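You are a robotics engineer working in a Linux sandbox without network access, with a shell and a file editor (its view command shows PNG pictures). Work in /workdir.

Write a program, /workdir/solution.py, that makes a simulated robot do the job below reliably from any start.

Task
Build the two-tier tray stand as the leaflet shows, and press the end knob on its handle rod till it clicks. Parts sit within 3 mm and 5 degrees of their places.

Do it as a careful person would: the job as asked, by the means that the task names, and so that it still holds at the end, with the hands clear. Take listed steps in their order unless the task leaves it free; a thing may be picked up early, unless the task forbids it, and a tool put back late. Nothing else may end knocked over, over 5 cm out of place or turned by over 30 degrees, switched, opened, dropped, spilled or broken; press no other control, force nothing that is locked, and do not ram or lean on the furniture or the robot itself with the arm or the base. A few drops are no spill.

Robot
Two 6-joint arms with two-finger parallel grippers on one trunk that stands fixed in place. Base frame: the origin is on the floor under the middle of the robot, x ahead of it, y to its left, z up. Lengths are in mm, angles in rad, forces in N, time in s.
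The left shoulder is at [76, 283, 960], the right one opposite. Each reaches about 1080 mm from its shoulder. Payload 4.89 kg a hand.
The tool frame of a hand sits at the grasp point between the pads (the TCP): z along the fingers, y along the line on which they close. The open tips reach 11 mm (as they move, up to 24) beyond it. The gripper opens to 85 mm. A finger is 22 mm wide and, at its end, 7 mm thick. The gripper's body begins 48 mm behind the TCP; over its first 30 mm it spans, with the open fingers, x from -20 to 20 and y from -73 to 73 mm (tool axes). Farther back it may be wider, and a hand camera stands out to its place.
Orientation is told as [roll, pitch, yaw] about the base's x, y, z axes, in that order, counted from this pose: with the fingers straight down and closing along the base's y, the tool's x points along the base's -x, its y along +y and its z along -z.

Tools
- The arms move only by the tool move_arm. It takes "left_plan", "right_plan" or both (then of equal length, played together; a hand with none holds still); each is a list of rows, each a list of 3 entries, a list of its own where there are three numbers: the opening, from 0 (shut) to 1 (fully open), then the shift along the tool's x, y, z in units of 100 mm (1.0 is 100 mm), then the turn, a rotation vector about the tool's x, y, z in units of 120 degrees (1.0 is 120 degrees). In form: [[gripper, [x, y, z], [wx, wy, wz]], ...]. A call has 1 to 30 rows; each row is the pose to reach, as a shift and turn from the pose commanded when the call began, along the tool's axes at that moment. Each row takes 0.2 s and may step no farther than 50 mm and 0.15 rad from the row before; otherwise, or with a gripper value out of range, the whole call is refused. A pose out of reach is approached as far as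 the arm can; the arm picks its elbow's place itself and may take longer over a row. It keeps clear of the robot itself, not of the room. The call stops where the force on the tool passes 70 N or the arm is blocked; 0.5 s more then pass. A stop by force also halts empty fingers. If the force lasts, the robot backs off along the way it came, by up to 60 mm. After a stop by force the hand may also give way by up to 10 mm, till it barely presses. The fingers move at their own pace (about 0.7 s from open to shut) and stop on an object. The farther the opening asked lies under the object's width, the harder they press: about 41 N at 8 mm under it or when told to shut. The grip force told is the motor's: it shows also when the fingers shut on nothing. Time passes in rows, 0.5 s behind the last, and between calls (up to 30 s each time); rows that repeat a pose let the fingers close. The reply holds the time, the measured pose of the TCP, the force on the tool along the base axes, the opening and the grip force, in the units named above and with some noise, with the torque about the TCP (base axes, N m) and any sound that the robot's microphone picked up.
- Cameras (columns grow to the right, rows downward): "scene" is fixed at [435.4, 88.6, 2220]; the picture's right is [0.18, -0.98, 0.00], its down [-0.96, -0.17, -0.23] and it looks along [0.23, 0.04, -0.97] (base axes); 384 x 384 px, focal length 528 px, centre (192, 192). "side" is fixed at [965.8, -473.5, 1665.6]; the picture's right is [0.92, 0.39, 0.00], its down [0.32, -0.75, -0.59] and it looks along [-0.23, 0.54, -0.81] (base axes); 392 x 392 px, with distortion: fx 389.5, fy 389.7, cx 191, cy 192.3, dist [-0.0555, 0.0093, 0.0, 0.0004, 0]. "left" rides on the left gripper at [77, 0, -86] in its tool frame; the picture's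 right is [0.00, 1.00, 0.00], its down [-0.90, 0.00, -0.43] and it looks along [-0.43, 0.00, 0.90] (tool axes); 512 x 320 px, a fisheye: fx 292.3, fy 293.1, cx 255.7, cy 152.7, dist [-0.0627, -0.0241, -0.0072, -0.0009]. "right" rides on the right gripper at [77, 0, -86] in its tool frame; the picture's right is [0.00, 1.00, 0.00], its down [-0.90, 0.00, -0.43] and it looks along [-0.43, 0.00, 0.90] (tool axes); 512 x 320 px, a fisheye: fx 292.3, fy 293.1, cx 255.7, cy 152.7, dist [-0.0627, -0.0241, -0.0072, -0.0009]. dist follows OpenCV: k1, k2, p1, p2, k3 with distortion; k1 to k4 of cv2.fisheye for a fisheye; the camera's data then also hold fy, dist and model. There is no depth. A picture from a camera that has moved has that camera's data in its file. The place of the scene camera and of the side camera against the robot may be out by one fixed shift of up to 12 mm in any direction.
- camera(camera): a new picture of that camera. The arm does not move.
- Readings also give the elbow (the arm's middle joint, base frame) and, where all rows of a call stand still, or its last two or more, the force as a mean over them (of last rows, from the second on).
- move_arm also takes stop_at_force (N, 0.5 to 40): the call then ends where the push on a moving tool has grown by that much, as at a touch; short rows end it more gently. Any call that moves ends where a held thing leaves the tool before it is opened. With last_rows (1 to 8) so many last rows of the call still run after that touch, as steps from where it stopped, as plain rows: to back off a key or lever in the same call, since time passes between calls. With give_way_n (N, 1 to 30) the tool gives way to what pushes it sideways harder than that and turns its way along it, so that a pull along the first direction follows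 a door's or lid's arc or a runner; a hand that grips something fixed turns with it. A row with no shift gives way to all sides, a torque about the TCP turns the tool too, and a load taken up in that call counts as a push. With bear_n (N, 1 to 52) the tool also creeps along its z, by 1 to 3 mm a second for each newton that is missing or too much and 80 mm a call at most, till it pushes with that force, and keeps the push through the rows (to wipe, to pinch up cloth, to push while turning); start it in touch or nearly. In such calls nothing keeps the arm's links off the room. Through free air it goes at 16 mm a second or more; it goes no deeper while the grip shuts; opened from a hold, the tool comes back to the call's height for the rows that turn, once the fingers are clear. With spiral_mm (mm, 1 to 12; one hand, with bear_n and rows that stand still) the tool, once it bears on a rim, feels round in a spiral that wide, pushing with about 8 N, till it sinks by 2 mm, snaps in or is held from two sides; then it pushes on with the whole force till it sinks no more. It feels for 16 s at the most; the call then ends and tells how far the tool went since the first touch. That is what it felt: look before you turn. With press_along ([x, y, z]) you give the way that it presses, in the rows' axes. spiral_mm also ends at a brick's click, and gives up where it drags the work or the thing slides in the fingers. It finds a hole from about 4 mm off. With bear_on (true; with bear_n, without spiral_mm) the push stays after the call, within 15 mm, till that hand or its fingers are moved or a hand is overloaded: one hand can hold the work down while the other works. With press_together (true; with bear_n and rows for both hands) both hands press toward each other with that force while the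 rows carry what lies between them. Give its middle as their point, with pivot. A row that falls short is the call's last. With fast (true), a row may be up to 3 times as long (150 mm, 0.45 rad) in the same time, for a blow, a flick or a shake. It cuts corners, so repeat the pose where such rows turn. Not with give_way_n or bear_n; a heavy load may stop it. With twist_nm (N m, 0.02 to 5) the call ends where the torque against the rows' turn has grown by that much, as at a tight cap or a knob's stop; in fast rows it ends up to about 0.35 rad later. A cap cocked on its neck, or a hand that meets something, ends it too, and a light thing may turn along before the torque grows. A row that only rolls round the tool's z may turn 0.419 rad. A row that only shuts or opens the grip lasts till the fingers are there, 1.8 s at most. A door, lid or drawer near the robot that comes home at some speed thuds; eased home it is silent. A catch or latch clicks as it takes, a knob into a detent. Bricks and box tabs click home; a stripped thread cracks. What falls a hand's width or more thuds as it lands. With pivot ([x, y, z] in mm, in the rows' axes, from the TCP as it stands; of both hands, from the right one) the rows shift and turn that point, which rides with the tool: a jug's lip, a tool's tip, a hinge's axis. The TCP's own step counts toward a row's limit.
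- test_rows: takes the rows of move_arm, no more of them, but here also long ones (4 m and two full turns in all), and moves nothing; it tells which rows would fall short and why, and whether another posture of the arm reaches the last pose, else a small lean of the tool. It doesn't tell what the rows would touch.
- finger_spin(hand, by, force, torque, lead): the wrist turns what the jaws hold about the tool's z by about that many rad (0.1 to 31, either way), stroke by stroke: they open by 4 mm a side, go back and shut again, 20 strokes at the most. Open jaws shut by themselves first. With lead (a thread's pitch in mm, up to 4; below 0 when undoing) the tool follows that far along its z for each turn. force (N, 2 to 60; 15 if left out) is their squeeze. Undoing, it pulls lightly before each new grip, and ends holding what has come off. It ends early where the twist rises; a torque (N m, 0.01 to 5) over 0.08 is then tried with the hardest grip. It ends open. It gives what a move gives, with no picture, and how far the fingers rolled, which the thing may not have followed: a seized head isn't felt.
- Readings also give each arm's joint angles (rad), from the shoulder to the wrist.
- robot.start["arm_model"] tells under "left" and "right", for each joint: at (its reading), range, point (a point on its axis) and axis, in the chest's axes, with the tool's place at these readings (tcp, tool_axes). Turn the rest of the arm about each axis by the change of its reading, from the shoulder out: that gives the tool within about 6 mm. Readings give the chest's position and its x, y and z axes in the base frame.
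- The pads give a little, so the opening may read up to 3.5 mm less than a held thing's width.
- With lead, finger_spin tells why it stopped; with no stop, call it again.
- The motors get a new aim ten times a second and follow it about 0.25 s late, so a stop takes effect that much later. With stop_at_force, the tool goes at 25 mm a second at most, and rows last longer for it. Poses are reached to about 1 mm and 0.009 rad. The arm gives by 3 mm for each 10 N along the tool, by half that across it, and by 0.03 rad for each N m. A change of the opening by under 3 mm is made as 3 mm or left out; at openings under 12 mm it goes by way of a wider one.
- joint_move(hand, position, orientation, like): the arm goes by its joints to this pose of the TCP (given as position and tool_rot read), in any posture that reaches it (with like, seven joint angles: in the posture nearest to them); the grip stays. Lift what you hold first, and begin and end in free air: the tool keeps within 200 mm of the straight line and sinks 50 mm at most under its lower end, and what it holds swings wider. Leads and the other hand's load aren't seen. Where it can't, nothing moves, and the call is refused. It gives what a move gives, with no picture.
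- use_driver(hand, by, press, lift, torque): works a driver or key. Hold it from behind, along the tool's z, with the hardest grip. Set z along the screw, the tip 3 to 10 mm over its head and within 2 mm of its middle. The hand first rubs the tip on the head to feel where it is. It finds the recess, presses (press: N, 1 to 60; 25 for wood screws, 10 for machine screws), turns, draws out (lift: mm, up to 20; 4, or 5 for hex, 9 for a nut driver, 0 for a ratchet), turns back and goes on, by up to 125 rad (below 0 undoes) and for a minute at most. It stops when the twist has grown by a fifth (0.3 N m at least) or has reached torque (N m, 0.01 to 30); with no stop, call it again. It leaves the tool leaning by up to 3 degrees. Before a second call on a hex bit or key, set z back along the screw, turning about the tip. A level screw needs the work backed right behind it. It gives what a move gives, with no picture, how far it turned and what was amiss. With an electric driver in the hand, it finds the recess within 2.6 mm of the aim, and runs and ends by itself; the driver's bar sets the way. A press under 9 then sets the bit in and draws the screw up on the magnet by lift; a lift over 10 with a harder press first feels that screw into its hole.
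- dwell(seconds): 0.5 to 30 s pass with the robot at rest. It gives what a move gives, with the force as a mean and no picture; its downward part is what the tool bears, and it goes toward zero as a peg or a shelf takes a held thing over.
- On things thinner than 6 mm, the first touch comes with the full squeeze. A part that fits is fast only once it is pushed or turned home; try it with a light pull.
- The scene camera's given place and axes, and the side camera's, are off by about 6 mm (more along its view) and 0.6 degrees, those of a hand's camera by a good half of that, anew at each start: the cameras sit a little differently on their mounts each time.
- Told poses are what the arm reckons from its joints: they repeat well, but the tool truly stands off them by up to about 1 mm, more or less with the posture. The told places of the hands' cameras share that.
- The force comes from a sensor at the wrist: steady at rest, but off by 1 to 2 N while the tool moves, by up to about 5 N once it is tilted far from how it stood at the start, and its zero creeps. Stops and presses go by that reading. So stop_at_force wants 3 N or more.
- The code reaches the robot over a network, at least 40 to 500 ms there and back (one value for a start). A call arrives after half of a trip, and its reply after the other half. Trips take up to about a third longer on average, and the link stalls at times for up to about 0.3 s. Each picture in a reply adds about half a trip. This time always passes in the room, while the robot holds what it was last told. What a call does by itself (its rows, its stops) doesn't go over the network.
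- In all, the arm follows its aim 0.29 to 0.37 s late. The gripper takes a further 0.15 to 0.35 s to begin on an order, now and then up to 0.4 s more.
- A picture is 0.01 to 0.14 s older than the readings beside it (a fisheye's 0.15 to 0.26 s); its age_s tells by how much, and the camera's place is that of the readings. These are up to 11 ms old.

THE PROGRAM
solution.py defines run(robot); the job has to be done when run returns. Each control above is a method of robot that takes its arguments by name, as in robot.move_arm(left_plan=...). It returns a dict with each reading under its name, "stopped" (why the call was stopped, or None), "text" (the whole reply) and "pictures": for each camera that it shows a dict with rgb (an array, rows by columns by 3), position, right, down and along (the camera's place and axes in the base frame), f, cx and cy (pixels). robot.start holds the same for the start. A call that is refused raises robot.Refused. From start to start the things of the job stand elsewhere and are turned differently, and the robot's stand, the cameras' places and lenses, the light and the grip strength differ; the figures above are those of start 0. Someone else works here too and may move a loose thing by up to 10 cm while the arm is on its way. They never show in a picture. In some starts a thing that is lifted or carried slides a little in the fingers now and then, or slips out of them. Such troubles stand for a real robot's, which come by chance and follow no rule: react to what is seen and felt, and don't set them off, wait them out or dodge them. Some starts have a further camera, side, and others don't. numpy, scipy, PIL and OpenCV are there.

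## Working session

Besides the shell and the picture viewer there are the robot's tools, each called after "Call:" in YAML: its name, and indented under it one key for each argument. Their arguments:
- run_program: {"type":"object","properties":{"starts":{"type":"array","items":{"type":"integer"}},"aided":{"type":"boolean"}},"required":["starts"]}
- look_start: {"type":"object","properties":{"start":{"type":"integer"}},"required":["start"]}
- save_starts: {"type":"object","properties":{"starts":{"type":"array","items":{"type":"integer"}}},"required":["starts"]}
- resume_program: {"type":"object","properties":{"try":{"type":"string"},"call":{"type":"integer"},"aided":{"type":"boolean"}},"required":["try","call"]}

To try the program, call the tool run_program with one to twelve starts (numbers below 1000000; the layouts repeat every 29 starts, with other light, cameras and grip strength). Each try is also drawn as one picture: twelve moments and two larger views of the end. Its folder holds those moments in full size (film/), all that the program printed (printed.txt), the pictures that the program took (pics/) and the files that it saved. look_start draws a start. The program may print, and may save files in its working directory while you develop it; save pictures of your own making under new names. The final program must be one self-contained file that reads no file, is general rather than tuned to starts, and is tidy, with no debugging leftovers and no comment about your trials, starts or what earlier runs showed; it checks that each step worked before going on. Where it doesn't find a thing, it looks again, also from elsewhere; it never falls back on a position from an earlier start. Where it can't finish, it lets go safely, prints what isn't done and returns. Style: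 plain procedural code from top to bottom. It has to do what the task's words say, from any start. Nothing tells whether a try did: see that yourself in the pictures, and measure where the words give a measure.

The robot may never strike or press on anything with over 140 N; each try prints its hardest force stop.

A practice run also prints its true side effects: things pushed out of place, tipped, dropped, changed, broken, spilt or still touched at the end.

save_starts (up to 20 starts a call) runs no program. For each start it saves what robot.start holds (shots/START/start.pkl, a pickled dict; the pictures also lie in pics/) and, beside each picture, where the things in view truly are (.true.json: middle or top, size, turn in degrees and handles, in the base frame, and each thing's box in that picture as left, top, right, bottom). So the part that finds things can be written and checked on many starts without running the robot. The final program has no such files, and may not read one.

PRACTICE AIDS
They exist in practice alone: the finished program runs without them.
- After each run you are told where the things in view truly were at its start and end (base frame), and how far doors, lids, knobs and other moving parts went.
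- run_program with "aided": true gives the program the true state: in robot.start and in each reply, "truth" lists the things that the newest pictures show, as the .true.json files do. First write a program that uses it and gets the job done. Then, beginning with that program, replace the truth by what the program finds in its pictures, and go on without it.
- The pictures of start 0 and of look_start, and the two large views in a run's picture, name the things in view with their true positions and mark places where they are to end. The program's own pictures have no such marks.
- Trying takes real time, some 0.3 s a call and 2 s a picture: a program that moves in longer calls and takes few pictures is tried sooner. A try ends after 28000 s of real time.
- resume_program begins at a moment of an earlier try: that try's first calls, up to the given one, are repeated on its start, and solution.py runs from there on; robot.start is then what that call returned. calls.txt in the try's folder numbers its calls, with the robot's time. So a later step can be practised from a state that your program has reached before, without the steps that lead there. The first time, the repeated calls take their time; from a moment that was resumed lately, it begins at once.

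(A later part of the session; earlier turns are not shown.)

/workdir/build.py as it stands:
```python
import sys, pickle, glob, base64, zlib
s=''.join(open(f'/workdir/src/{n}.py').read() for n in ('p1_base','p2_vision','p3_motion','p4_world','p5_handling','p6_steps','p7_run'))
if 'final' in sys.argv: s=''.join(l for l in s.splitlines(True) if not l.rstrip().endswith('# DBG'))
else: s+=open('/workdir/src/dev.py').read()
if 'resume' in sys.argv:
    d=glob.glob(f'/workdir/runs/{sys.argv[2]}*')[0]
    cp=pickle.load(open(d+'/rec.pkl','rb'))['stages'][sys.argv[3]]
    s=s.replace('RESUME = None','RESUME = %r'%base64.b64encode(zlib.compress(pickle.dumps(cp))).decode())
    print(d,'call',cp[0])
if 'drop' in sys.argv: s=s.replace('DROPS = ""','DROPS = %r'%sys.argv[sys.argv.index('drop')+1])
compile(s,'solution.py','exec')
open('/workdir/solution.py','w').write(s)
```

```bash
cd /workdir && cat src/p6_steps.py src/p7_run.py
```

```text
# ---------------------------------------------------------------- step 1: the wide tray

ROD_TOOL = unit((0.56, 0, -0.83))              # the way the left tool points while it pushes the rod


def meeting_place(slot, right_tool):
    """The pose nearest over a slot at which both hands reach an upright that leans to the left, or None."""
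    for short in range(0, 160, 10):
        T = shift(-0.35 * short, -0.94 * short, FOOT + 50) @ slot @ turn(-X * 0.65)
        if reaches("right", shift(8, 8) @ T @ right_tool) and reaches("left", shift(8, -8) @ T @ BY_FACES):
            return T
    return None


def workable(stand):
    """Whether the arms reach all that they have to at a stand that lies so."""
    narrow_in_hand = tool_pose((-TRAY_SIDE["narrow"] + 15, 0, TOP + 70), -Z, X)
    rod_in_hand = tool_pose((0, SLOT + ROD + 31, HOLE), ROD_TOOL, np.cross(ROD_TOOL, Y))
    slots = [stand @ SEATS[side + " upright"] for side in SIDE]
    return (reaches("left", stand @ narrow_in_hand, stand @ rod_in_hand, *(T @ BY_FACES for T in slots))
            and all(meeting_place(T, by_edges(70)["T"]) is not None for T in slots))


def choose_site(tray, room, outline):
    """A free place where the tray lies square to the robot and both hands can work, or None if it lies well."""
    def cost(T):
        gap = room_at(room, at(T, outline))
        return (((T[0, 3] - 840) / 50) ** 2 + ((T[1, 3] - 100) / 70) ** 2 + (heading(T[:3, 0]) / 0.1) ** 2
                + (max(0, 30 - gap) / 12) ** 2 + 100 * max(0, 7 - gap))

    sites = [shift(x, y, tray[2, 3]) @ turn(Z * yaw) for x in range(780, 960, 10) for y in range(-30, 260, 10)
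             for yaw in (-0.3, -0.2, -0.1, 0.0, 0.1, 0.2, 0.3)]
    site = next(filter(workable, sorted(sites, key=cost)), tray)
    note("site", at(site), heading(site[:3, 0]), cost(site), "now", cost(tray), workable(tray))  # DBG
    return None if workable(tray) and cost(tray) < cost(site) + 1.5 else site


def set_wide_tray(name):
    stage("bearings")  # DBG
    if STATE["stand"] is None:
        get_bearings()
    stage("wide")  # DBG
    tray = locate("wide")
    room = room_map(tray)
    outline = box_points([((-85, -125, 0), (85, 125, 0)), ((-25, -143, 0), (25, 143, 0))], 10)
    site = choose_site(level(tray["T"]), room, outline)

    def ends_at(part, T):
        return site @ inverse(level(part["T"])) @ T

    def grasps(hand):
        return lambda part: [dict(grasp, cost=grasp["cost"] + (hand == "right")) for grasp in any_grasps(part)
                             if reaches(hand, ends_at(part, grasp["T"]))]

    if site is not None:
        hand = fetch("wide", {hand: grasps(hand) for hand in SIDE})
        start = STATE["aim"][hand]
        end = at_height(ends_at(held_part(hand), start), start[2, 3])
        gap = min(room_at(room, at(T @ STATE["held"][hand][1], outline)) for T in path(hand, start, end, 10))
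        up = shift(z=3 if gap > 6 else 52)
        note("carry wide", gap)  # DBG
        move(hand, up @ start, up @ end, shift(z=3) @ end, pace=15)
        push(hand, -Z, 4, 1.5, 6)
        tray = make_part("wide", held_part(hand)["T"], (3, 3, 1), (0.004, 0.004, 0.02))
        let_go(hand, opening(hand) + 16, 110)
        tray = look_again(tray, [look_from(hand, viewpoint(hand, middle(tray), 300, 0.0, 0.4))])
        if not tray or np.linalg.norm(at(tray["T"]) - at(site)) > 10:
            raise Trouble("the wide tray is not where it was put")
    STATE["stand"] = level(tray["T"])
    STATE["built"][name] = SEATS[name]


# ---------------------------------------------------------------- step 2: the uprights

def pick_upright():
    """The right hand takes an upright by its edges; one that it cannot get at, the left takes as it lies."""
    def left_grasps(part):
        return face_grasps(part) + [dict(grasp, cost=4) for grasp in edge_grasps(part, (190,), (1,))]

    hand = fetch("upright", {"right": lambda part: edge_grasps(part, (70, 50), (-1,)), "left": left_grasps})
    in_hand = STATE["held"][hand][1]
    STATE["held"][hand] = ("upright", in_hand @ turn(Z * np.pi * (in_hand[2, 0] + in_hand[2, 1] < 0)))
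    lift(hand, 60)


def hand_over(giver, meeting, grasp):
    """The giver brings the upright to the meeting pose, where the other hand takes it by the grasp."""
    taker = OTHER[giver]
    if meeting is None:
        raise Trouble("the hands cannot meet")
    park(taker)
    carry(giver, meeting)
    check_hold(giver, [look(giver)])
    move(giver, for_part(giver, meeting), pace=20)
    STATE["grip"][taker] = grasp["thickness"] + 26
    ready = held_part(giver)["T"] @ grasp["T"] @ shift(z=-55)
    before = ready @ shift(z=-90)
    check_hold(giver, [look_from(taker, aloft(taker, before, STATE["table"] + 300), before, ready), look(giver)])
    upright = held_part(giver)["T"]
    if np.linalg.norm(at(upright @ grasp["T"], -55 * Z) - at(ready)) > 15:
        raise Trouble("the upright has shifted in the fingers")
    move(taker, upright @ grasp["T"] @ shift(z=-45), upright @ grasp["T"], pace=12)
    set_grip(taker, 0)
    note("handover", opening(taker), force("left"), force("right"))  # DBG
    if not grasp["thickness"] - 4.5 < opening(taker) < grasp["thickness"] + 2:
        raise Trouble(f"the {taker} hand did not get the upright")
    STATE["held"][taker] = ("upright", inverse(tool(taker)) @ upright)
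    let_go(giver, opening(giver) + 20, 60)
    move(giver, shift(-40, 80 * SIDE[giver], 100) @ STATE["aim"][giver])


def set_upright(name):
    stage("fetch " + name)  # DBG
    if not STATE["held"]:
        pick_upright()
    if "left" in STATE["held"] and opening("left") > 20:
        hand_over("left", shift(730, -110, STATE["table"] + 110) @ turn(-X * np.pi / 2), by_edges(50))
    if "right" in STATE["held"]:
        hand_over("right", meeting_place(seat(name), inverse(STATE["held"]["right"][1])), make_grasp(0, BY_FACES, 10))
    stage("insert " + name)  # DBG
    over = shift(z=FOOT + 9)
    carry("left", shift(z=35) @ over @ seat(name))
    spots = [(at(SEATS[name], 56 * Z), 260, 1.3, 1.0)]
    measure_held("left", spots)
    move("left", *(for_part("left", shift(z=z) @ over @ seat(name)) for z in (35, 2)), pace=15, rest=1)
    for _ in range(5):
        line_up("left", spots, lambda: over @ seat(name))
        depth = push("left", -Z, 17, 1.5, 5) - 9
        if depth > 5:
            depth += push("left", -Z, FOOT + 1.5 - depth, 2.5, 10)
        if depth > FOOT - 1.5:
            break
        move("left", shift(z=max(depth, 0) + 9) @ STATE["aim"]["left"], pace=5)
    else:
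        raise Trouble("the upright does not go into its slot")
    let_go("left", 40, 70)
    check_seat(name, watch("right", spots) + [look("left")])


# ---------------------------------------------------------------- step 3: the narrow tray

def tongues():
    """A frame midway between the uprights' upper ends."""
    left, right = (at(placed(side + " upright"), TOP * Z) for side in SIDE)
    along = unit((left - right) * (1, 1, 0))
    return pose((left + right) / 2, np.column_stack([np.cross(along, Z), along, Z]))


def pick_narrow_tray():
    def held_wall_nearer(part, T):
        return part["T"] @ turn(Z * np.pi * (at(inverse(part["T"]) @ T)[0] > 0))

    def grasps(part):
        over = shift(z=30) @ tongues()
        return [g for g in wall_grasps(part) if reaches("left", over @ inverse(held_wall_nearer(part, g["T"])) @ g["T"])]

    fetch("narrow", {"left": grasps})
    STATE["held"]["left"] = ("narrow", inverse(tool("left")) @ held_wall_nearer(held_part("left"), tool("left")))
    lift("left", 55)


def set_narrow_tray(name):
    stage("fetch narrow")  # DBG
    if not STATE["held"]:
        pick_narrow_tray()
    carry("left", shift(z=30) @ tongues())
    stage("insert narrow")  # DBG
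    check_hold("left", [look("left")])
    move("left", for_part("left", shift(z=14) @ tongues()), pace=10)
    spots = [((0, -100, 215), 250, 1.0, 1.35), ((0, 70, 205), 310, 0.35, 1.5)]
    travel_down = TOP - SHOULDER
    for _ in range(5):
        line_up("left", spots, lambda: shift(z=8) @ tongues())
        depth = push("left", -Z, 16, 1.2, 4) - 8
        if depth > 5:
            depth += push("left", -Z, travel_down + 1.5 - depth, 4, 8)
        if depth > travel_down - 2:
            break
        move("left", shift(z=max(depth, 0) + 8) @ STATE["aim"]["left"], pace=5)
    else:
        raise Trouble("the narrow tray does not go over the uprights")
    let_go("left", 32, 130)
    check_seat(name, watch("right", [((0, 0, 130), 330, 0.5, 1.15)]) + [look("left")])


# ---------------------------------------------------------------- step 4: the rod

def hole(side):
    return at(placed(side + " upright"), HOLE * Z)


def rod_line():
    """A frame on the line through both holes: its origin on the left upright's outer face, z to the left."""
    along = unit(hole("left") - hole("right"))
    return pose(hole("left") + 5 * along) @ swing(Z, along)


def head_grasps(rod):
    """Grasps across the rod's head with which the left hand can push it home."""
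    def serves(T):
        return reaches("left", *(spun(rod_line() @ shift(z=z), T, ROD_TOOL) @ T for z in (0, -SHAFT)))

    return [grasp for grasp in rod_grasps(rod, SHAFT + 14.5, 26) if serves(inverse(rod["T"]) @ grasp["T"])]


def rod_goal(beyond):
    """The held rod on the line through the holes, its tip so far beyond the left upright's outer face."""
    return spun(rod_line() @ shift(z=-beyond), inverse(STATE["held"]["left"][1]), ROD_TOOL)


def rod_depth():
    """How far the held rod's tip is beyond the left upright's outer face."""
    return -at(inverse(rod_line()) @ held_part("left")["T"])[2]


def hole_spots(side):
    return [((0, SLOT * SIDE[side] + 25, 206), 230, 0.2 * SIDE[side], tilt) for tilt in (1.3, 0.55)]


def thread(side):
    """Bring the rod's tip through the hole of the upright on this side."""
    face = 0.0 if side == "left" else 2 * SLOT
    for _ in range(4):
        line_up("left", hole_spots(side), lambda: rod_goal(face - 7))
        way = -rod_line()[:3, 2]
        went = push("left", way, 21, 2, 4)
        measure_held("left", hole_spots(side))
        note("threaded", side, rod_depth() - face, at(inverse(placed(side + " upright")) @ held_part("left")["T"]))  # DBG
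        if rod_depth() - face > 7.5:
            return
        move("left", pose(-went * way) @ STATE["aim"]["left"], pace=4)
    raise Trouble(f"the rod does not go into the {side} upright's hole")


def set_rod(name):
    stage("fetch rod")  # DBG
    if not STATE["held"]:
        fetch("rod", {"left": head_grasps})
        lift("left", 65)
    carry("left", rod_goal(-25))
    check_hold("left", [look("left")])
    move("left", for_part("left", rod_goal(-22)), pace=15, rest=1)
    stage("insert rod")  # DBG
    thread("left")
    watch("right", hole_spots("right")[:1])
    push("left", -held_part("left")["T"][:3, 2], 2 * SLOT - 10 - rod_depth(), 5, 6)
    stage("second hole")  # DBG
    thread("right")
    push("left", -rod_line()[:3, 2], SHAFT - rod_depth(), 1.5, 5)
    let_go("left", 44, 70)
    check_seat(name, watch("right", [((0, -SLOT + 30, 190), 240, 0.3, 1.0)]) + [look("left")])


# ---------------------------------------------------------------- step 5: the knob

KNOB_TOOL = unit((0.35, 0, -0.94))             # the side from which the right tool holds the knob


def rod_tip():
    """A frame at the rod's tip, z pointing on to the right."""
    return placed("rod") @ turn(X * np.pi)


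def knob_goal(gap):
    return spun(rod_tip() @ shift(z=gap), inverse(STATE["held"]["right"][1]), KNOB_TOOL)


def back_rod():
    """Put the left hand's shut fingers behind the rod's head."""
    fingers = tool_pose((-11, 0, ROD + 11), X, -Y)
    T = spun(placed("rod"), fingers, ROD_TOOL) @ fingers
    STATE["grip"]["left"] = 0
    move("left", T @ shift(45, 0, -110), T @ shift(x=35))
    move("left", T, pace=6, rest=1)


def press_knob():
    """Slip the knob over the rod's tip and press the hands together. Returns whether it went home."""
    way = -rod_tip()[:3, 2]
    unloaded = force("right")
    push("right", way, at(inverse(rod_tip()) @ held_part("right")["T"])[2] + 8, 3, 8)
    move("right", STATE["aim"]["right"], rest=2)
    note("knob on", force("right") - unloaded, at(inverse(rod_tip()) @ held_part("right")["T"]))  # DBG
    if at(inverse(rod_tip()) @ held_part("right")["T"])[2] > -5:
        return False
    start = dict(STATE["aim"])
    for step in range(1, 16):
        play({"right": [pose((2 + 1.2 * step) * way) @ start["right"]] * 3, "left": [pose(-1.2 * step * way) @ start["left"]] * 3})
        note("press", step, at(inverse(rod_tip()) @ held_part("right")["T"]), force("right") - unloaded, force("left"), at(tool("left")))  # DBG
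        home = any(sound in STATE["reading"]["text"] for sound in ("snap", "click")) or (unloaded - force("right")) @ way > 25
        if home:
            break
    eased = pose((at(tool("right")) - at(start["right"])) @ way * way) @ start["right"]
    play({"right": [eased] * 3, "left": [start["left"]] * 3})
    note("unloaded", force("right") - unloaded, force("left"), at(inverse(rod_tip()) @ held_part("right")["T"]))  # DBG
    return home


def set_knob(name):
    stage("fetch knob")  # DBG
    if not STATE["held"]:
        fetch("knob", {"right": knob_grasps})
        if tool("right")[1, 3] < STATE["stand"][1, 3] - 30:
            back_rod()
        lift("right", 48)
    carry("right", knob_goal(36))
    if parked("left"):
        back_rod()
    stage("press knob")  # DBG
    move("right", for_part("right", knob_goal(20)), pace=10, rest=1)
    line_up("right", [], lambda: knob_goal(20))
    home = press_knob()
    note("clicked", home)  # DBG
    move("left", STATE["aim"]["left"] @ shift(x=20), STATE["aim"]["left"] @ shift(20, 0, -70), pace=15)
    if not home:
        raise Trouble("the knob did not click")
    let_go("right", 44, 60)
    check_seat(name, watch("right", [((0, -SLOT - 10, 190), 230, 0.4, 1.1)]))


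# ---------------------------------------------------------------- after a trouble

def clear_hands():
    """Bring the empty hands away from the work; a part that is still held is drawn out of the stand."""
    if len(STATE["held"]) > 1:
        note_loose("right")
    for hand in SIDE:
        if hand in STATE["held"] and STATE["held"][hand][0] == "wide":
            push(hand, -Z, held_part(hand)["T"][2, 3] - STATE["table"] + 1, 3, 6)
            note_loose(hand)
        if hand not in STATE["held"] and not parked(hand):
            let_go(hand, min(85, opening(hand) + 18), 50)
            park(hand)
    for hand in STATE["held"]:
        if on_its_way_in(held_part(hand)):
            withdraw(hand)


def review_stand(name):
    """See whether the stand has moved, and whether the part that was lost has dropped into its seat."""
    views = look_closely(at(STATE["stand"], (0, 0, 150)))
    park(onlooker(at(STATE["stand"])))
    MODELS["stand"] = stand_model(STATE["built"])
    stand = make_part("stand", STATE["stand"], (4, 4, 1), (0.002, 0.002, 0.03))
    fit([stand], views, slack=(0.7, 0.003))
    if stand["score"] < 0.8:
        poses = strewn("stand", STATE["stand"], at(STATE["stand"]), 300000)
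        stand = max([stand] + best_fits("stand", poses[poses[:, 0, 0] > 0], views, []), key=evidence)
    if not convincing(stand):
        raise Trouble("the stand is not to be seen")
    STATE["stand"] = at_height(level(stand["T"]), STATE["table"])
    measure(views)
    if not STATE["held"] and name != "knob":
        with contextlib.suppress(Trouble):
            check_seat(name, views)


def recover(name, failures):
    """Clear the hands and take stock. A part that has given trouble twice is laid down and picked up anew."""
    clear_hands()
    if STATE["built"]:
        review_stand(name)
    unworkable = list(STATE["built"]) == ["wide"] and not workable(STATE["stand"])
    for hand in list(STATE["held"]):
        if failures % 2 == 0 or unworkable or STATE["makeshift"]:
            survey()
            put_down(hand, room_map(held_part(hand)))
    if unworkable:
        STATE["leads"]["wide"] = [make_part("wide", STATE["stand"], 3, 0.02)]
        STATE["built"] = {}


def give_up():
    """Let go of whatever is held, on a free place if there is one, else where it first finds a rest."""
    with contextlib.suppress(*TROUBLES):
        clear_hands()
        for hand in list(STATE["held"]):
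            survey()
            put_down(hand, room_map(held_part(hand)))
    for hand in list(STATE["held"]):
        with contextlib.suppress(*TROUBLES):
            push(hand, -Z, tool(hand)[2, 3] - STATE["table"], 5, 4)
            let_go(hand, min(85, opening(hand) + 18), 60)


# ---------------------------------------------------------------- the job

STEPS = {"wide": set_wide_tray, "left upright": set_upright, "right upright": set_upright,
         "narrow": set_narrow_tray, "rod": set_rod, "knob": set_knob}
TROUBLES = (Trouble, ValueError)


def wake(robot):
    STATE.update(robot=robot, reading=robot.start, table=740.0, tint={}, grip={hand: 85.0 for hand in SIDE},
                 mount={hand: np.eye(4) for hand in SIDE}, stand=None, built={}, held={}, blocked=[])
    views = {hand: make_view(robot.start["pictures"][hand], np.eye(4), []) for hand in SIDE}
    STATE["aim"] = {hand: tool(hand) for hand in SIDE}
    STATE["camera"] = {hand: inverse(tool(hand)) @ views[hand]["T"] for hand in SIDE}
    STATE["wall"] = find_wall([views["left"]])
    note("wall", STATE["wall"])  # DBG


def not_done():
    return [name for name in STEPS if name not in STATE["built"]]


def run(robot):
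    wake(robot)
    failures, shaken = dict.fromkeys(STEPS, 0), False
    while not_done() and max(failures.values()) < 6:
        name = not_done()[0]
        try:
            if shaken:
                recover(name, failures[name])
            else:
                STEPS[name](name)
            shaken = False
        except TROUBLES as trouble:
            note("TROUBLE", name, trouble, "" if isinstance(trouble, Trouble) else traceback.format_exc())  # DBG
            stage("trouble %s %d" % (name, failures[name]))  # DBG
            print(f"{name}: {trouble}")
            failures[name] += 1
            shaken = True
    if not_done():
        give_up()
        print("Not done:", ", ".join(not_done()))
    for hand in SIDE:
        with contextlib.suppress(*TROUBLES):
            park(hand)
    stage("end")  # DBG
```

```bash
cd /workdir && cat src/dev.py t_off.py; python3 build.py drop upright:right:0.35:2:40,upright:left:0.35:2:30,knob:right:0.6:2:30,rod:left:0.5:2:40,narrow:left:0.4:2:30
```

```text
# ================================================================ development only
import pickle, os, copy, traceback, time
np.set_printoptions(suppress=True, precision=3, linewidth=200)
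LOG = open("log.txt", "w")
REC = dict(views=[], fits=[], kept={}, stages={})
CALLS = [0]
def _fmt(a):
    if isinstance(a, (float, np.floating)): return "%.2f" % a
    if isinstance(a, np.ndarray): return str(a.round(4 if np.abs(a).max() < 0.1 else 2).tolist())
    if isinstance(a, (list, tuple)): return "(" + " ".join(map(_fmt, a)) + ")"
    if isinstance(a, dict): return " ".join("%s:%s" % (k, _fmt(v)) for k, v in a.items())
    return str(a)
def note(*a):
    print("%d/f%d" % (CALLS[0], len(REC["fits"]) - 1), *map(_fmt, a), file=LOG, flush=True)
def keep(name, v): REC["kept"][name] = v
def stage(name):
    note("=== stage", name, "t", STATE["reading"].get("time_s"))
    cp = {k: copy.deepcopy(v) for k, v in STATE.items() if k not in ("robot", "reading", "views", "close_views")}
    for k in ("views", "close_views"):
        cp[k] = [dict(REC["views"][v["id"]], T=v["T"]) for v in STATE.get(k, [])]
    REC["stages"].setdefault(name, (CALLS[0], cp))
RESUME = None
_wake = wake
def wake(robot):
    if RESUME is None: return _wake(robot)
    import base64, zlib
    CALLS[0], cp = pickle.loads(zlib.decompress(base64.b64decode(RESUME)))
    STATE.update(cp, robot=robot, reading=robot.start)
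    for k in ("views", "close_views"):
        STATE[k] = []
        for r in cp[k]:
            v = make_view(r["picture"], np.eye(4), r["hands"], r["tint"]); v["T"] = r["T"]; v["id"] = len(REC["views"])
            REC["views"].append(r); STATE[k].append(v)
    if "left_position" not in robot.start: STATE["reading"] = robot.dwell(seconds=0.5)
class _Link:
    def __init__(s, r): s.r = r; s.start = r.start; s.Refused = r.Refused
    def __getattr__(s, n):
        def f(*a, **k):
            CALLS[0] += 1
            out = getattr(s.r, n)(*a, **k)
            extra = [l for l in out.get("text", "").split("\n") if l and not l.startswith(("time_s", "left_", "right_", "chest", "left joints", "right joints", "taken"))]
            if out.get("stopped") or extra: note("  !", n, out.get("stopped"), extra)
            return out
        return f
_view_of, _fit, _run = view_of, fit, run
def view_of(camera, picture):
    v = _view_of(camera, picture); v["id"] = len(REC["views"])
    REC["views"].append(dict(picture=picture, hands=v["hands"], tint=v["tint"], camera=camera, call=CALLS[0], T=v["T"]))
    return v
def fit(parts, views, **o):
    before = copy.deepcopy(parts)
    out = _fit(parts, views, **o)
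    REC["fits"].append(dict(before=before, after=copy.deepcopy(parts), views=[(v["id"], v["T"]) for v in views], options=copy.deepcopy(o), built=list(STATE["built"])))
    return out
def run(robot):
    t0 = time.time()
    try: _run(_Link(robot))
    except Exception:
        note(traceback.format_exc()); print(traceback.format_exc()[-300:])
    finally:
        note("done", STATE["reading"].get("time_s"), "real", time.time() - t0, "cpu", time.process_time())
        pickle.dump(REC, open("rec.pkl", "wb"))
DROPS = ""
_play, _HOLD = play, {}
def play(plans, **o):
    if DROPS and not _HOLD:
        r = STATE["robot"].start
        rng = np.random.default_rng(int(abs(r["left_position"][1] * 10 + r["right_position"][0] * 1000)) + len(DROPS))
        for item in DROPS.split(","):
            kind, hand, chance, low, high = item.split(":")
            _HOLD[kind, hand] = rng.uniform(float(low), float(high)) if rng.random() < float(chance) else 1e9
        note("DROP PLAN", _HOLD)
    for hand, (kind, _) in list(STATE["held"].items()):
        if (kind, hand) in _HOLD and list(plans) == [hand] and len(STATE["held"]) == 1:
            _HOLD[kind, hand] -= len(plans[hand])
            if _HOLD[kind, hand] < 0:
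                k = max(1, len(plans[hand]) + int(_HOLD[kind, hand])); _HOLD[kind, hand] = 1e9
                _play({hand: plans[hand][:k]}, **o)
                note("TEST DROP", kind, hand, middle(held_part(hand)), held_part(hand)["T"][:3, 2])
                row = lambda w: {hand + "_plan": [[min(1, w / 85), [0, 0, 0], [0, 0, 0]]]}
                STATE["robot"].move_arm(**row(opening(hand) + 14)); STATE["robot"].move_arm(**row(0))
                _play({hand: [STATE["aim"][hand]]})
                return _play({hand: plans[hand][k - 1:]}, **o)
    return _play(plans, **o)
_look = look
def look(camera):
    out = STATE["robot"].camera(camera=camera); v = view_of(camera, out["pictures"][camera])
    REC["views"][-1]["truth"] = out.get("truth")
    return v
exec(open('dbg.py').read())
for n in ('p3_motion','p4_world','p5_handling','p6_steps','p7_run'): exec(open(f'src/{n}.py').read())
def note(*a): pass
def stage(*a): pass
def keep(*a): pass
class _R: pass
def boot(s):
    r=_R(); r.start=pickle.load(open(f'shots/{s}/start.pkl','rb')); wake(r); return r
def restore(run,name,s=0):
    R=loadrec(run); boot(s); cp=R['stages'][name][1]
    STATE.update({k:v for k,v in cp.items() if k not in('views','close_views')})
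    for k in ('views','close_views'):
        STATE[k]=[]
        for r in cp[k]:
            v=make_view(r['picture'],np.eye(4),r['hands'],r['tint']); v['T']=r['T']; STATE[k].append(v)
    return R
def frames(run,idx,cols=2,k=1.5):
    fs=sorted(glob.glob(f'runs/{run}*/film/*'))
    cv2.imwrite('v/a.png',stack([cv2.resize(cv2.imread(fs[i]),None,fx=k,fy=k) for i in idx],cols))
```

Call:
run_program:
  starts: [18,19,23,24,5,3]
  aided: true

```text
start 18: the program ran to its end; ended at 844 s after 425 calls; force stops 0; side effects: none; picture: runs/016_start18/film.png
truly, at the start (base frame, mm): wide pine tray middle [877.0, 30.0, 758.0], turned -100.0 degrees; narrow pine tray middle [824.0, 421.0, 758.0], turned 124.0 degrees; pine upright middle [880.0, -300.0, 761.0], turned 155.0 degrees; pine upright middle [842.0, -381.0, 761.0], turned 155.0 degrees; handle rod middle [692.0, -5.0, 764.0], turned 180.0 degrees; end knob middle [945.0, -167.0, 751.0], turned 162.0 degrees; rod rest middle [692.0, 2.0, 752.0], turned -90.0 degrees; batten rest middle [867.0, -343.0, 748.0], turned -115.0 degrees
truly, at the end (base frame, mm): wide pine tray middle [839.0, 87.0, 758.0], turned -90.0 degrees; narrow pine tray middle [839.0, 87.0, 883.0], turned 90.0 degrees; pine upright middle [839.0, 218.0, 855.0], turned -90.0 degrees; pine upright middle [838.0, -44.0, 855.0], turned -90.0 degrees; handle rod middle [840.0, 91.0, 945.0], turned 0.0 degrees; end knob middle [839.0, -63.0, 945.0], turned 0.0 degrees; batten rest middle [867.0, -343.0, 748.0], turned -115.0 degrees
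narrow: the part slipped out of the left hand
rod: the part slipped out of the left hand
knob: the part slipped out of the right hand

start 19: the program ran to its end; ended at 1720 s after 483 calls; force stops 0; side effects: none; picture: runs/016_start19/film.png
truly, at the start (base frame, mm): wide pine tray middle [825.0, 166.0, 758.0], turned 79.0 degrees; narrow pine tray middle [793.0, 500.0, 758.0], turned 163.0 degrees; pine upright middle [842.0, -102.0, 761.0], turned -179.0 degrees; pine upright middle [843.0, -192.0, 761.0], turned -179.0 degrees; handle rod middle [660.0, 171.0, 764.0], turned -174.0 degrees; end knob middle [667.0, -34.0, 751.0], turned 24.0 degrees; rod rest middle [658.0, 178.0, 752.0], turned -84.0 degrees; batten rest middle [849.0, -147.0, 748.0], turned -89.0 degrees
truly, at the end (base frame, mm): wide pine tray middle [834.0, 95.0, 758.0], turned 91.0 degrees; narrow pine tray middle [908.0, 317.0, 758.0], turned 135.0 degrees; pine upright middle [837.0, -36.0, 855.0], turned -89.0 degrees; pine upright middle [831.0, 226.0, 855.0], turned -89.0 degrees; handle rod middle [660.0, 171.0, 764.0], turned -174.0 degrees; end knob middle [667.0, -34.0, 751.0], turned 24.0 degrees; rod rest middle [658.0, 178.0, 752.0], turned -84.0 degrees
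narrow: the part slipped out of the left hand
narrow: the hands cannot get at the narrow
narrow: the hands cannot get at the narrow
narrow: the hands cannot get at the narrow
narrow: the hands cannot get at the narrow
narrow: the hands cannot get at the narrow
Not done: narrow, rod, knob

start 23: the program ran to its end; ended at 781 s after 377 calls; force stops 0; side effects: none; picture: runs/016_start23/film.png
truly, at the start (base frame, mm): wide pine tray middle [918.0, 77.0, 758.0], turned -88.0 degrees; narrow pine tray middle [897.0, 416.0, 758.0], turned 149.0 degrees; pine upright middle [898.0, -161.0, 761.0], turned 156.0 degrees; pine upright middle [862.0, -243.0, 761.0], turned 156.0 degrees; handle rod middle [691.0, 150.0, 764.0], turned -178.0 degrees; end knob middle [931.0, -392.0, 751.0], turned -116.0 degrees; rod rest middle [690.0, 156.0, 752.0], turned -88.0 degrees
truly, at the end (base frame, mm): wide pine tray middle [840.0, 100.0, 758.0], turned -90.0 degrees; narrow pine tray middle [840.0, 100.0, 883.0], turned 90.0 degrees; pine upright middle [841.0, -31.0, 855.0], turned -90.0 degrees; pine upright middle [840.0, 231.0, 855.0], turned -90.0 degrees; handle rod middle [840.0, 104.0, 945.0], turned -180.0 degrees; end knob middle [841.0, -50.0, 945.0], turned 0.0 degrees; rod rest middle [691.0, 156.0, 752.0], turned -88.0 degrees
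rod: the part slipped out of the left hand
knob: the part slipped out of the right hand

start 24: the program ran to its end; ended at 1291 s after 546 calls; force stops 0; side effects: none; picture: runs/016_start24/film.png
truly, at the start (base frame, mm): wide pine tray middle [824.0, 83.0, 758.0], turned -95.0 degrees; narrow pine tray middle [841.0, 452.0, 758.0], turned 83.0 degrees; pine upright middle [852.0, -208.0, 761.0], turned -175.0 degrees; pine upright middle [859.0, -298.0, 761.0], turned -175.0 degrees; handle rod middle [668.0, 101.0, 764.0], turned -173.0 degrees; end knob middle [951.0, -106.0, 751.0], turned 125.0 degrees; batten rest middle [862.0, -253.0, 748.0], turned -85.0 degrees; rod rest middle [666.0, 108.0, 752.0], turned -83.0 degrees
truly, at the end (base frame, mm): wide pine tray middle [823.0, 80.0, 758.0], turned -95.0 degrees; narrow pine tray middle [823.0, 79.0, 883.0], turned 85.0 degrees; pine upright middle [811.0, -51.0, 855.0], turned -95.0 degrees; pine upright middle [835.0, 210.0, 855.0], turned -95.0 degrees; handle rod middle [824.0, 84.0, 945.0], turned 175.0 degrees; end knob middle [967.0, 73.0, 753.0], turned -16.0 degrees
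narrow: the part slipped out of the left hand
rod: the part slipped out of the left hand
knob: the part slipped out of the right hand
knob: the hands cannot get at the knob
knob: the hands cannot get at the knob
knob: the hands cannot get at the knob
knob: the hands cannot get at the knob
knob: the hands cannot get at the knob
Not done: knob

start 5: the program ran to its end; ended at 1259 s after 490 calls; force stops 0; side effects: none; picture: runs/016_start5/film.png
truly, at the start (base frame, mm): wide pine tray middle [880.0, 144.0, 758.0], turned -90.0 degrees; narrow pine tray middle [887.0, 438.0, 758.0], turned -25.0 degrees; pine upright middle [731.0, -140.0, 761.0], turned -151.0 degrees; pine upright middle [775.0, -219.0, 761.0], turned -151.0 degrees; handle rod middle [666.0, 180.0, 764.0], turned -180.0 degrees; end knob middle [912.0, -49.0, 751.0], turned 131.0 degrees; batten rest middle [759.0, -177.0, 748.0], turned -61.0 degrees; rod rest middle [666.0, 186.0, 752.0], turned -90.0 degrees
truly, at the end (base frame, mm): wide pine tray middle [795.0, 101.0, 758.0], turned -90.0 degrees; narrow pine tray middle [904.0, 509.0, 758.0], turned -28.0 degrees; pine upright middle [940.0, 217.0, 763.0], turned 151.0 degrees; pine upright middle [794.0, 232.0, 855.0], turned -90.0 degrees; handle rod middle [656.0, 181.0, 764.0], turned -176.0 degrees; end knob middle [912.0, -49.0, 751.0], turned 131.0 degrees; rod rest middle [655.0, 188.0, 752.0], turned -86.0 degrees
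left upright: the upright is not in the left hand as it should be
wide: the wide tray is not where it was put
wide: the wide tray is not where it was put
right upright: the hands cannot get at the upright
right upright: the hands cannot get at the upright
right upright: the hands cannot get at the upright
right upright: the hands cannot get at the upright
right upright: the hands cannot get at the upright
right upright: the hands cannot get at the upright
Not done: right upright, narrow, rod, knob

start 3: the program ran to its end; ended at 648 s after 314 calls; force stops 0; side effects: none; picture: runs/016_start3/film.png
truly, at the start (base frame, mm): wide pine tray middle [818.0, 78.0, 758.0], turned -92.0 degrees; narrow pine tray middle [853.0, 515.0, 758.0], turned 45.0 degrees; pine upright middle [797.0, -175.0, 761.0], turned 164.0 degrees; pine upright middle [772.0, -262.0, 761.0], turned 164.0 degrees; handle rod middle [673.0, 191.0, 764.0], turned -171.0 degrees; end knob middle [832.0, -369.0, 751.0], turned -97.0 degrees; rod rest middle [671.0, 197.0, 752.0], turned -81.0 degrees; batten rest middle [791.0, -220.0, 748.0], turned -106.0 degrees
truly, at the end (base frame, mm): wide pine tray middle [817.0, 78.0, 758.0], turned -92.0 degrees; narrow pine tray middle [816.0, 77.0, 883.0], turned 88.0 degrees; pine upright middle [811.0, -53.0, 855.0], turned -92.0 degrees; pine upright middle [822.0, 209.0, 855.0], turned -93.0 degrees; handle rod middle [817.0, 83.0, 945.0], turned -3.0 degrees; end knob middle [811.0, -71.0, 945.0], turned -3.0 degrees; rod rest middle [671.0, 197.0, 752.0], turned -81.0 degrees; batten rest middle [791.0, -220.0, 748.0], turned -106.0 degrees
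left upright: the part slipped out of the right hand
```

```bash
cd /workdir && grep -E "TROUBLE|MOVED|BLOCKED|DROP|located|grasp|put down|seated|clicked|site|=== stage|carry wide|hold unclear|in hand" runs/016_start5/log.txt | cut -c1-230 | head -90
```

```text
0/f-1 === stage bearings t 0.00
0/f-1 DROP PLAN ('upright', 'right'):1000000000.00 ('upright', 'left'):4.82 ('knob', 'right'):23.68 ('rod', 'left'):1000000000.00 ('narrow', 'left'):1000000000.00
33/f29 === stage wide t 79.00
33/f29 located wide [878.95, 144.4, 758.33] [-0.0, -0.0, 1.0] [1.0, 0.01, 0.0] 0.89
33/f29 site [840.0, 120.0, 740.33] 0.00 0.08 now 1.58 True
33/f29 === stage fetch left upright t 79.00
33/f29 located upright [730.79, -140.41, 760.48] [0.88, 0.48, 0.0] [-0.48, 0.88, 0.0] 0.92
33/f29   grasp 0.00 (right [695.29, -159.98, 777.18] [0.0, 0.0, -1.0] [-0.88, -0.48, -0.0] 62)
43/f33   hold unclear 0.78 109.05
43/f42   in hand right upright change [-0.18, 0.44, 1.37] [-0.0018, -0.0011, 0.0017] 0.78 109.05
45/f43   hold unclear 0.68 108.03
45/f52   in hand right upright change [-1.02, 0.28, 0.37] [0.0002, -0.0013, 0.0005] 0.68 108.03
49/f53   in hand right upright change [-0.29, -0.04, 0.47] [0.0007, -0.004, -0.001] 0.84 244.07
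56/f53 === stage insert left upright t 149.40
57/f53 TEST DROP upright left [859.6, 255.37, 912.83] [-0.01, 0.27, 0.96]
64/f56   hold unclear 0.37 225.29
64/f65 TROUBLE left upright the upright is not in the left hand as it should be 
64/f65 === stage trouble left upright 0 t 160.40
83/f76 put down upright [906.0, 164.0, 762.61] [-0.5, -0.87, 0.0]
86/f77   hold unclear 0.72 84.20
86/f85   in hand left upright change [-7.68, 0.92, 7.3] [-0.0153, 0.0962, -0.0163] 0.87 80.00
93/f85 === stage bearings t 246.40
93/f85 === stage wide t 246.40
99/f87 located wide [774.84, 346.81, 756.77] [0.0, -0.0, 1.0] [-0.98, 0.19, 0.0] 0.96
99/f87 site [840.0, 120.0, 738.77] 0.00 0.08 now 20.90 False
99/f87 located wide [774.84, 346.81, 756.77] [0.0, -0.0, 1.0] [-0.98, 0.19, 0.0] 0.96
99/f87   grasp 6.88 (left [695.84, 362.2, 773.87] [-0.0, 0.0, -1.0] [-0.19, -0.98, -0.0] 25.00)
107/f90 carry wide 4.20
114/f91 TROUBLE wide the wide tray is not where it was put 
114/f91 === stage trouble wide 0 t 302.20
118/f91 === stage bearings t 311.00
118/f91 === stage wide t 311.00
124/f95 located wide [840.93, 117.31, 776.93] [-0.24, 0.0, 0.97] [0.97, -0.01, 0.24] 0.93
124/f95 site [800.0, 100.0, 759.47] 0.00 0.94 now 2.64 True
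124/f95 located wide [840.93, 117.31, 776.93] [-0.24, 0.0, 0.97] [0.97, -0.01, 0.24] 0.93
124/f95   grasp 7.58 (left [758.71, 118.1, 773.81] [0.24, -0.0, -0.97] [-0.01, -1.0, -0.0] 25.00)
130/f98 BLOCKED [-1.19, 0.61, -4.82]
131/f98 located wide [840.93, 117.31, 776.93] [-0.24, 0.0, 0.97] [0.97, -0.01, 0.24] 0.93
131/f98   grasp 7.59 (left [758.71, 118.1, 773.81] [0.24, -0.0, -0.97] [0.01, 1.0, 0.0] 25.00)
140/f101 carry wide 15.00
147/f102 TROUBLE wide the wide tray is not where it was put 
147/f102 === stage trouble wide 1 t 383.50
151/f102 === stage bearings t 392.30
151/f102 === stage wide t 392.30
157/f103 located wide [796.3, 101.11, 756.81] [0.0, -0.0, 1.0] [1.0, 0.01, -0.0] 0.99
157/f103 site [840.0, 120.0, 738.81] 0.00 0.08 now 0.81 True
157/f103 === stage fetch left upright t 405.30
163/f111 located upright [945.95, 213.27, 764.4] [-0.51, -0.86, 0.01] [0.3, -0.19, -0.94] 0.69
163/f111   grasp 3.80 (left [938.74, 206.57, 771.98] [0.57, 0.48, -0.67] [0.15, 0.74, 0.66] 17)
165/f112 MOVED?
172/f120 located upright [774.18, -219.29, 761.82] [0.88, 0.48, 0.0] [-0.48, 0.88, 0.0] 0.87
172/f120   grasp 0.00 (right [738.7, -238.83, 778.57] [0.0, 0.0, -1.0] [-0.88, -0.48, -0.0] 62)
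183/f124   hold unclear 0.76 107.16
183/f133   in hand right upright change [-0.62, 0.46, 0.92] [-0.0013, 0.0003, -0.0016] 0.76 107.16
185/f134   in hand right upright change [-1.03, -0.1, 0.61] [0.0007, -0.0034, 0.0026] 0.81 109.02
189/f135   in hand right upright change [-0.24, 0.19, 0.79] [-0.0038, 0.0013, -0.0012] 0.82 245.23
196/f135 === stage insert left upright t 520.50
200/f137   in hand left upright change [-0.43, -0.3, 0.68] [-0.0032, -0.0017, -0.0053] 0.85 230.02
204/f140   hold unclear 0.78 240.63
204/f149   in hand left upright change [0.1, 0.29, -0.07] [-0.0025, -0.0014, 0.0013] 0.78 240.63
204/f151   in hand left upright change [-0.17, -0.19, 0.15] [-0.0002, 0.0001, -0.0031] 0.78 240.74
214/f153 seated left upright [0.08, 0.91, 0.44] [-0.0014, -0.0011, 0.0016]
214/f153 === stage fetch right upright t 553.80
241/f169 located upright [940.56, 217.45, 763.25] [-0.49, -0.87, 0.01] [0.01, -0.01, -1.0] 0.94
241/f169   grasp 50.00 None
255/f169   grasp 50.00 None
255/f169 TROUBLE right upright the hands cannot get at the upright 
255/f169 === stage trouble right upright 0 t 660.80
262/f174 === stage fetch right upright t 678.60
288/f190 located upright [941.84, 217.53, 761.17] [-0.48, -0.88, -0.01] [0.01, 0.0, -1.0] 0.92
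288/f190   grasp 50.00 None
302/f190   grasp 50.00 None
302/f190 TROUBLE right upright the hands cannot get at the upright 
302/f190 === stage trouble right upright 1 t 782.10
309/f195 === stage fetch right upright t 800.60
335/f206 located upright [942.61, 217.52, 760.49] [-0.48, -0.87, -0.0] [0.01, -0.0, -1.0] 0.93
335/f206   grasp 50.00 None
349/f206   grasp 50.00 None
349/f206 TROUBLE right upright the hands cannot get at the upright 
349/f206 === stage trouble right upright 2 t 902.60
356/f211 === stage fetch right upright t 920.60
382/f224 located upright [941.05, 217.23, 762.38] [-0.48, -0.88, 0.0] [0.01, -0.01, -1.0] 0.93
382/f224   grasp 50.00 None
396/f224   grasp 50.00 None
396/f224 TROUBLE right upright the hands cannot get at the upright 
396/f224 === stage trouble right upright 3 t 1026.90
403/f229 === stage fetch right upright t 1044.80
429/f241 located upright [941.26, 217.38, 761.93] [-0.48, -0.87, 0.0] [0.01, -0.01, -1.0] 0.94
429/f241   grasp 50.00 None
443/f241   grasp 50.00 None
```

```bash
cd /workdir && grep -E "TROUBLE|MOVED|BLOCKED|DROP|located|grasp|put down|seated|clicked|site|=== stage" runs/016_start24/log.txt | cut -c1-230 | tail -42
```

```text
240/f194 === stage fetch rod t 498.30
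246/f202 located rod [876.55, 390.9, 749.19] [0.17, 0.99, 0.04] [0.67, -0.08, -0.74] 0.92
246/f202   grasp 0.00 (left [900.6, 533.21, 769.52] [0.01, 0.04, -1.0] [0.17, 0.99, 0.04] 42)
260/f207 === stage insert rod t 550.30
286/f213 === stage second hole t 592.70
317/f221 seated rod [-0.18, -0.08, -3.3] [-0.0004, -0.0006, -0.0041]
317/f221 === stage fetch knob t 632.40
325/f358 located knob [952.69, -107.06, 751.71] [-0.01, -0.0, 1.0] [1.0, 0.0, 0.01] 0.72
325/f358   grasp 0.05 (right [950.54, -115.3, 768.32] [0.16, 0.61, -0.78] [0.18, 0.75, 0.63] 42)
340/f362 TROUBLE knob the part slipped out of the right hand 
340/f362 === stage trouble knob 0 t 710.20
356/f365 === stage fetch knob t 741.50
368/f511 located knob [970.25, 75.13, 750.47] [-0.25, -0.97, -0.01] [0.0, 0.01, -1.0] 0.77
368/f511   grasp 50.00 None
383/f511   grasp 50.00 None
383/f511 TROUBLE knob the hands cannot get at the knob 
383/f511 === stage trouble knob 1 t 825.10
390/f514 === stage fetch knob t 840.70
416/f670 located knob [966.14, 71.73, 751.96] [-0.3, -0.95, 0.02] [-0.0, -0.02, -1.0] 0.73
416/f670   grasp 50.00 None
430/f670   grasp 50.00 None
430/f670 TROUBLE knob the hands cannot get at the knob 
430/f670 === stage trouble knob 2 t 946.70
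437/f673 === stage fetch knob t 961.80
443/f811 located knob [970.23, 74.26, 751.74] [-0.12, -0.99, -0.0] [0.0, 0.0, -1.0] 0.78
443/f811   grasp 50.00 None
458/f811   grasp 50.00 None
458/f811 TROUBLE knob the hands cannot get at the knob 
458/f811 === stage trouble knob 3 t 1029.20
465/f814 === stage fetch knob t 1044.40
497/f1232 located knob [966.18, 71.48, 751.66] [-0.31, -0.95, 0.01] [-0.0, -0.01, -1.0] 0.73
497/f1232   grasp 50.00 None
511/f1232   grasp 50.00 None
511/f1232 TROUBLE knob the hands cannot get at the knob 
511/f1232 === stage trouble knob 4 t 1183.60
518/f1235 === stage fetch knob t 1198.40
531/f1506 located knob [969.41, 73.92, 753.44] [-0.0, 0.0, 1.0] [1.0, -0.0, 0.0] 0.70
531/f1506   grasp 50.00 None
546/f1506   grasp 50.00 None
546/f1506 TROUBLE knob the hands cannot get at the knob 
546/f1506 === stage trouble knob 5 t 1290.50
546/f1506 === stage end t 1290.50
```

View /workdir/runs/016_start5/film.png

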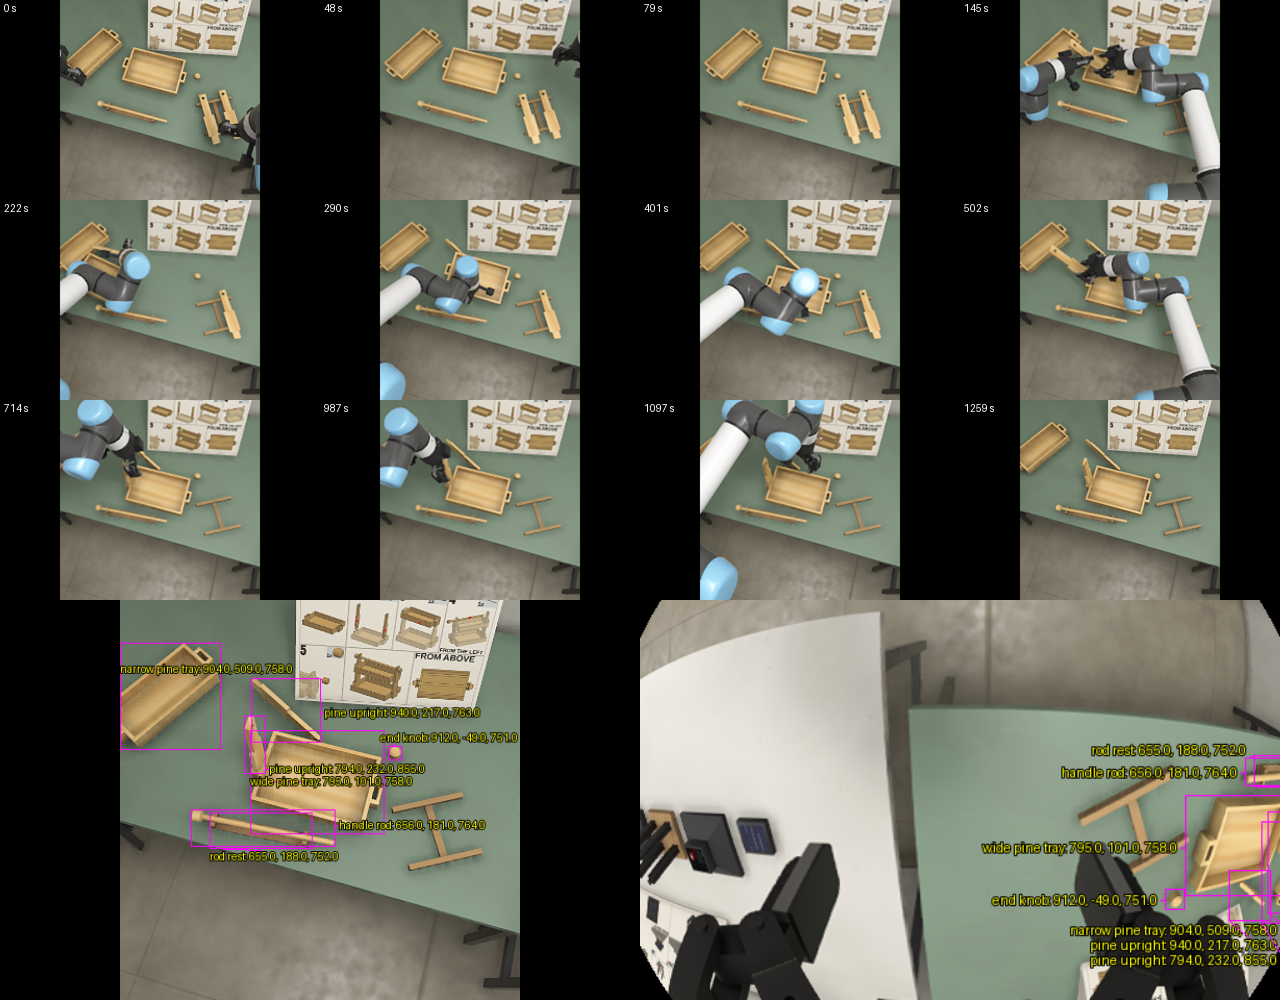

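```bash
cd /workdir && awk -F/ '$1>=56 && $1<=93' runs/016_start5/log.txt | cut -c1-260 | head -70
```

```text
56/f53 === stage insert left upright t 149.40
56/f53   carry at 922.00 0
57/f53 TEST DROP upright left [859.6, 255.37, 912.83] [-0.01, 0.27, 0.96]
64/f54   measured [881.79, 149.94, 739.78] -0.02 ((0.68 372.22) (0.31 218.41))
64/f55   measured [881.97, 163.1, 739.74] 0.33 ((0.87 385.61) (0.28 235.15))
64/f56   hold unclear 0.37 225.29
64/f58   tried upright [816.34, 280.4, 963.2] [1.0, 0.07, 0.07] 0.00 14.03
64/f59   tried upright [1032.37, 290.37, 951.53] [0.79, 0.09, 0.61] 0.07 134.14
64/f60   tried upright [957.25, 266.69, 954.12] [1.0, -0.01, 0.03] 0.19 32.27
64/f61   tried upright [953.94, 284.76, 968.51] [0.98, 0.08, 0.19] 0.15 40.60
64/f62   tried upright [957.88, 267.58, 954.34] [1.0, -0.0, 0.02] 0.19 32.00
64/f63   tried upright [1033.94, 295.7, 953.65] [0.86, 0.12, 0.49] 0.03 105.11
64/f64   tried upright [1030.07, 289.39, 951.93] [0.78, 0.09, 0.61] 0.07 139.75
64/f65   tried upright [1035.8, 299.66, 954.36] [0.86, 0.08, 0.5] 0.01 83.31
64/f65 TROUBLE left upright the upright is not in the left hand as it should be 
64/f65 === stage trouble left upright 0 t 160.40
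68/f65   carry at 940.14 0
76/f67   tried stand [770.29, 328.84, 747.34] [0.03, 0.1, 0.99] 0.62 659.95
76/f68   tried stand [770.74, 329.35, 746.67] [0.03, 0.1, 0.99] 0.62 659.55
76/f69   tried stand [770.73, 329.17, 746.76] [0.03, 0.1, 0.99] 0.62 660.22
76/f70   tried stand [772.1, 329.14, 756.97] [0.0, 0.01, 1.0] 0.84 664.13
76/f71   tried stand [769.56, 323.76, 753.14] [0.02, 0.1, 1.0] 0.54 643.36
76/f72   tried stand [770.06, 328.25, 747.93] [0.03, 0.11, 0.99] 0.61 658.98
76/f73   tried stand [771.05, 329.28, 747.07] [0.03, 0.1, 0.99] 0.60 637.20
76/f74   tried stand [770.8, 329.36, 746.15] [0.03, 0.11, 0.99] 0.60 631.74
76/f75   measured [772.06, 331.74, 739.99] -14.21 ((0.88 664.77))
76/f76     parts wide:(0.88 664 [-0.0005, 0.0029, 0.001])
83/f76 put down upright [906.0, 164.0, 762.61] [-0.5, -0.87, 0.0]
83/f76   carry at 927.51 0
86/f77   hold unclear 0.72 84.20
86/f79   tried upright [904.02, 159.15, 946.06] [-0.13, -0.26, -0.96] 0.00 0.00
86/f80   tried upright [902.64, 153.14, 935.44] [0.04, 0.1, -0.99] 0.00 0.00
86/f81   tried upright [904.91, 157.42, 945.27] [-0.01, 0.03, -1.0] 0.00 0.00
86/f82   tried upright [903.09, 156.68, 945.94] [-0.13, -0.23, -0.96] 0.00 0.00
86/f83   tried upright [900.28, 157.02, 919.05] [0.06, 0.07, -1.0] 0.00 0.00
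86/f84   tried upright [903.49, 157.29, 945.01] [-0.13, -0.24, -0.96] 0.00 0.00
86/f85   tried upright [905.98, 157.07, 949.27] [-0.06, -0.04, -1.0] 0.00 0.00
86/f85   in hand left upright change [-7.68, 0.92, 7.3] [-0.0153, 0.0962, -0.0163] 0.87 80.00
88/f85   ! move_arm stopped in row 13 (left hand): the force on the tool changed by as much as was asked; the commanded pose now lies on the row's line, as far along as the tool got (stopped in row 13 (left hand): the force on the tool changed by as much as wa
88/f85   push left 26 went [0.2, 0.0, -22.3] [-0.9, -1.2, -0.2] stopped in row 13 (left hand): the force on the tool changed by as much as was asked; the commanded pose now lies on the row's line, as far along as the tool got
93/f85 === stage bearings t 246.40
93/f85 === stage wide t 246.40
```

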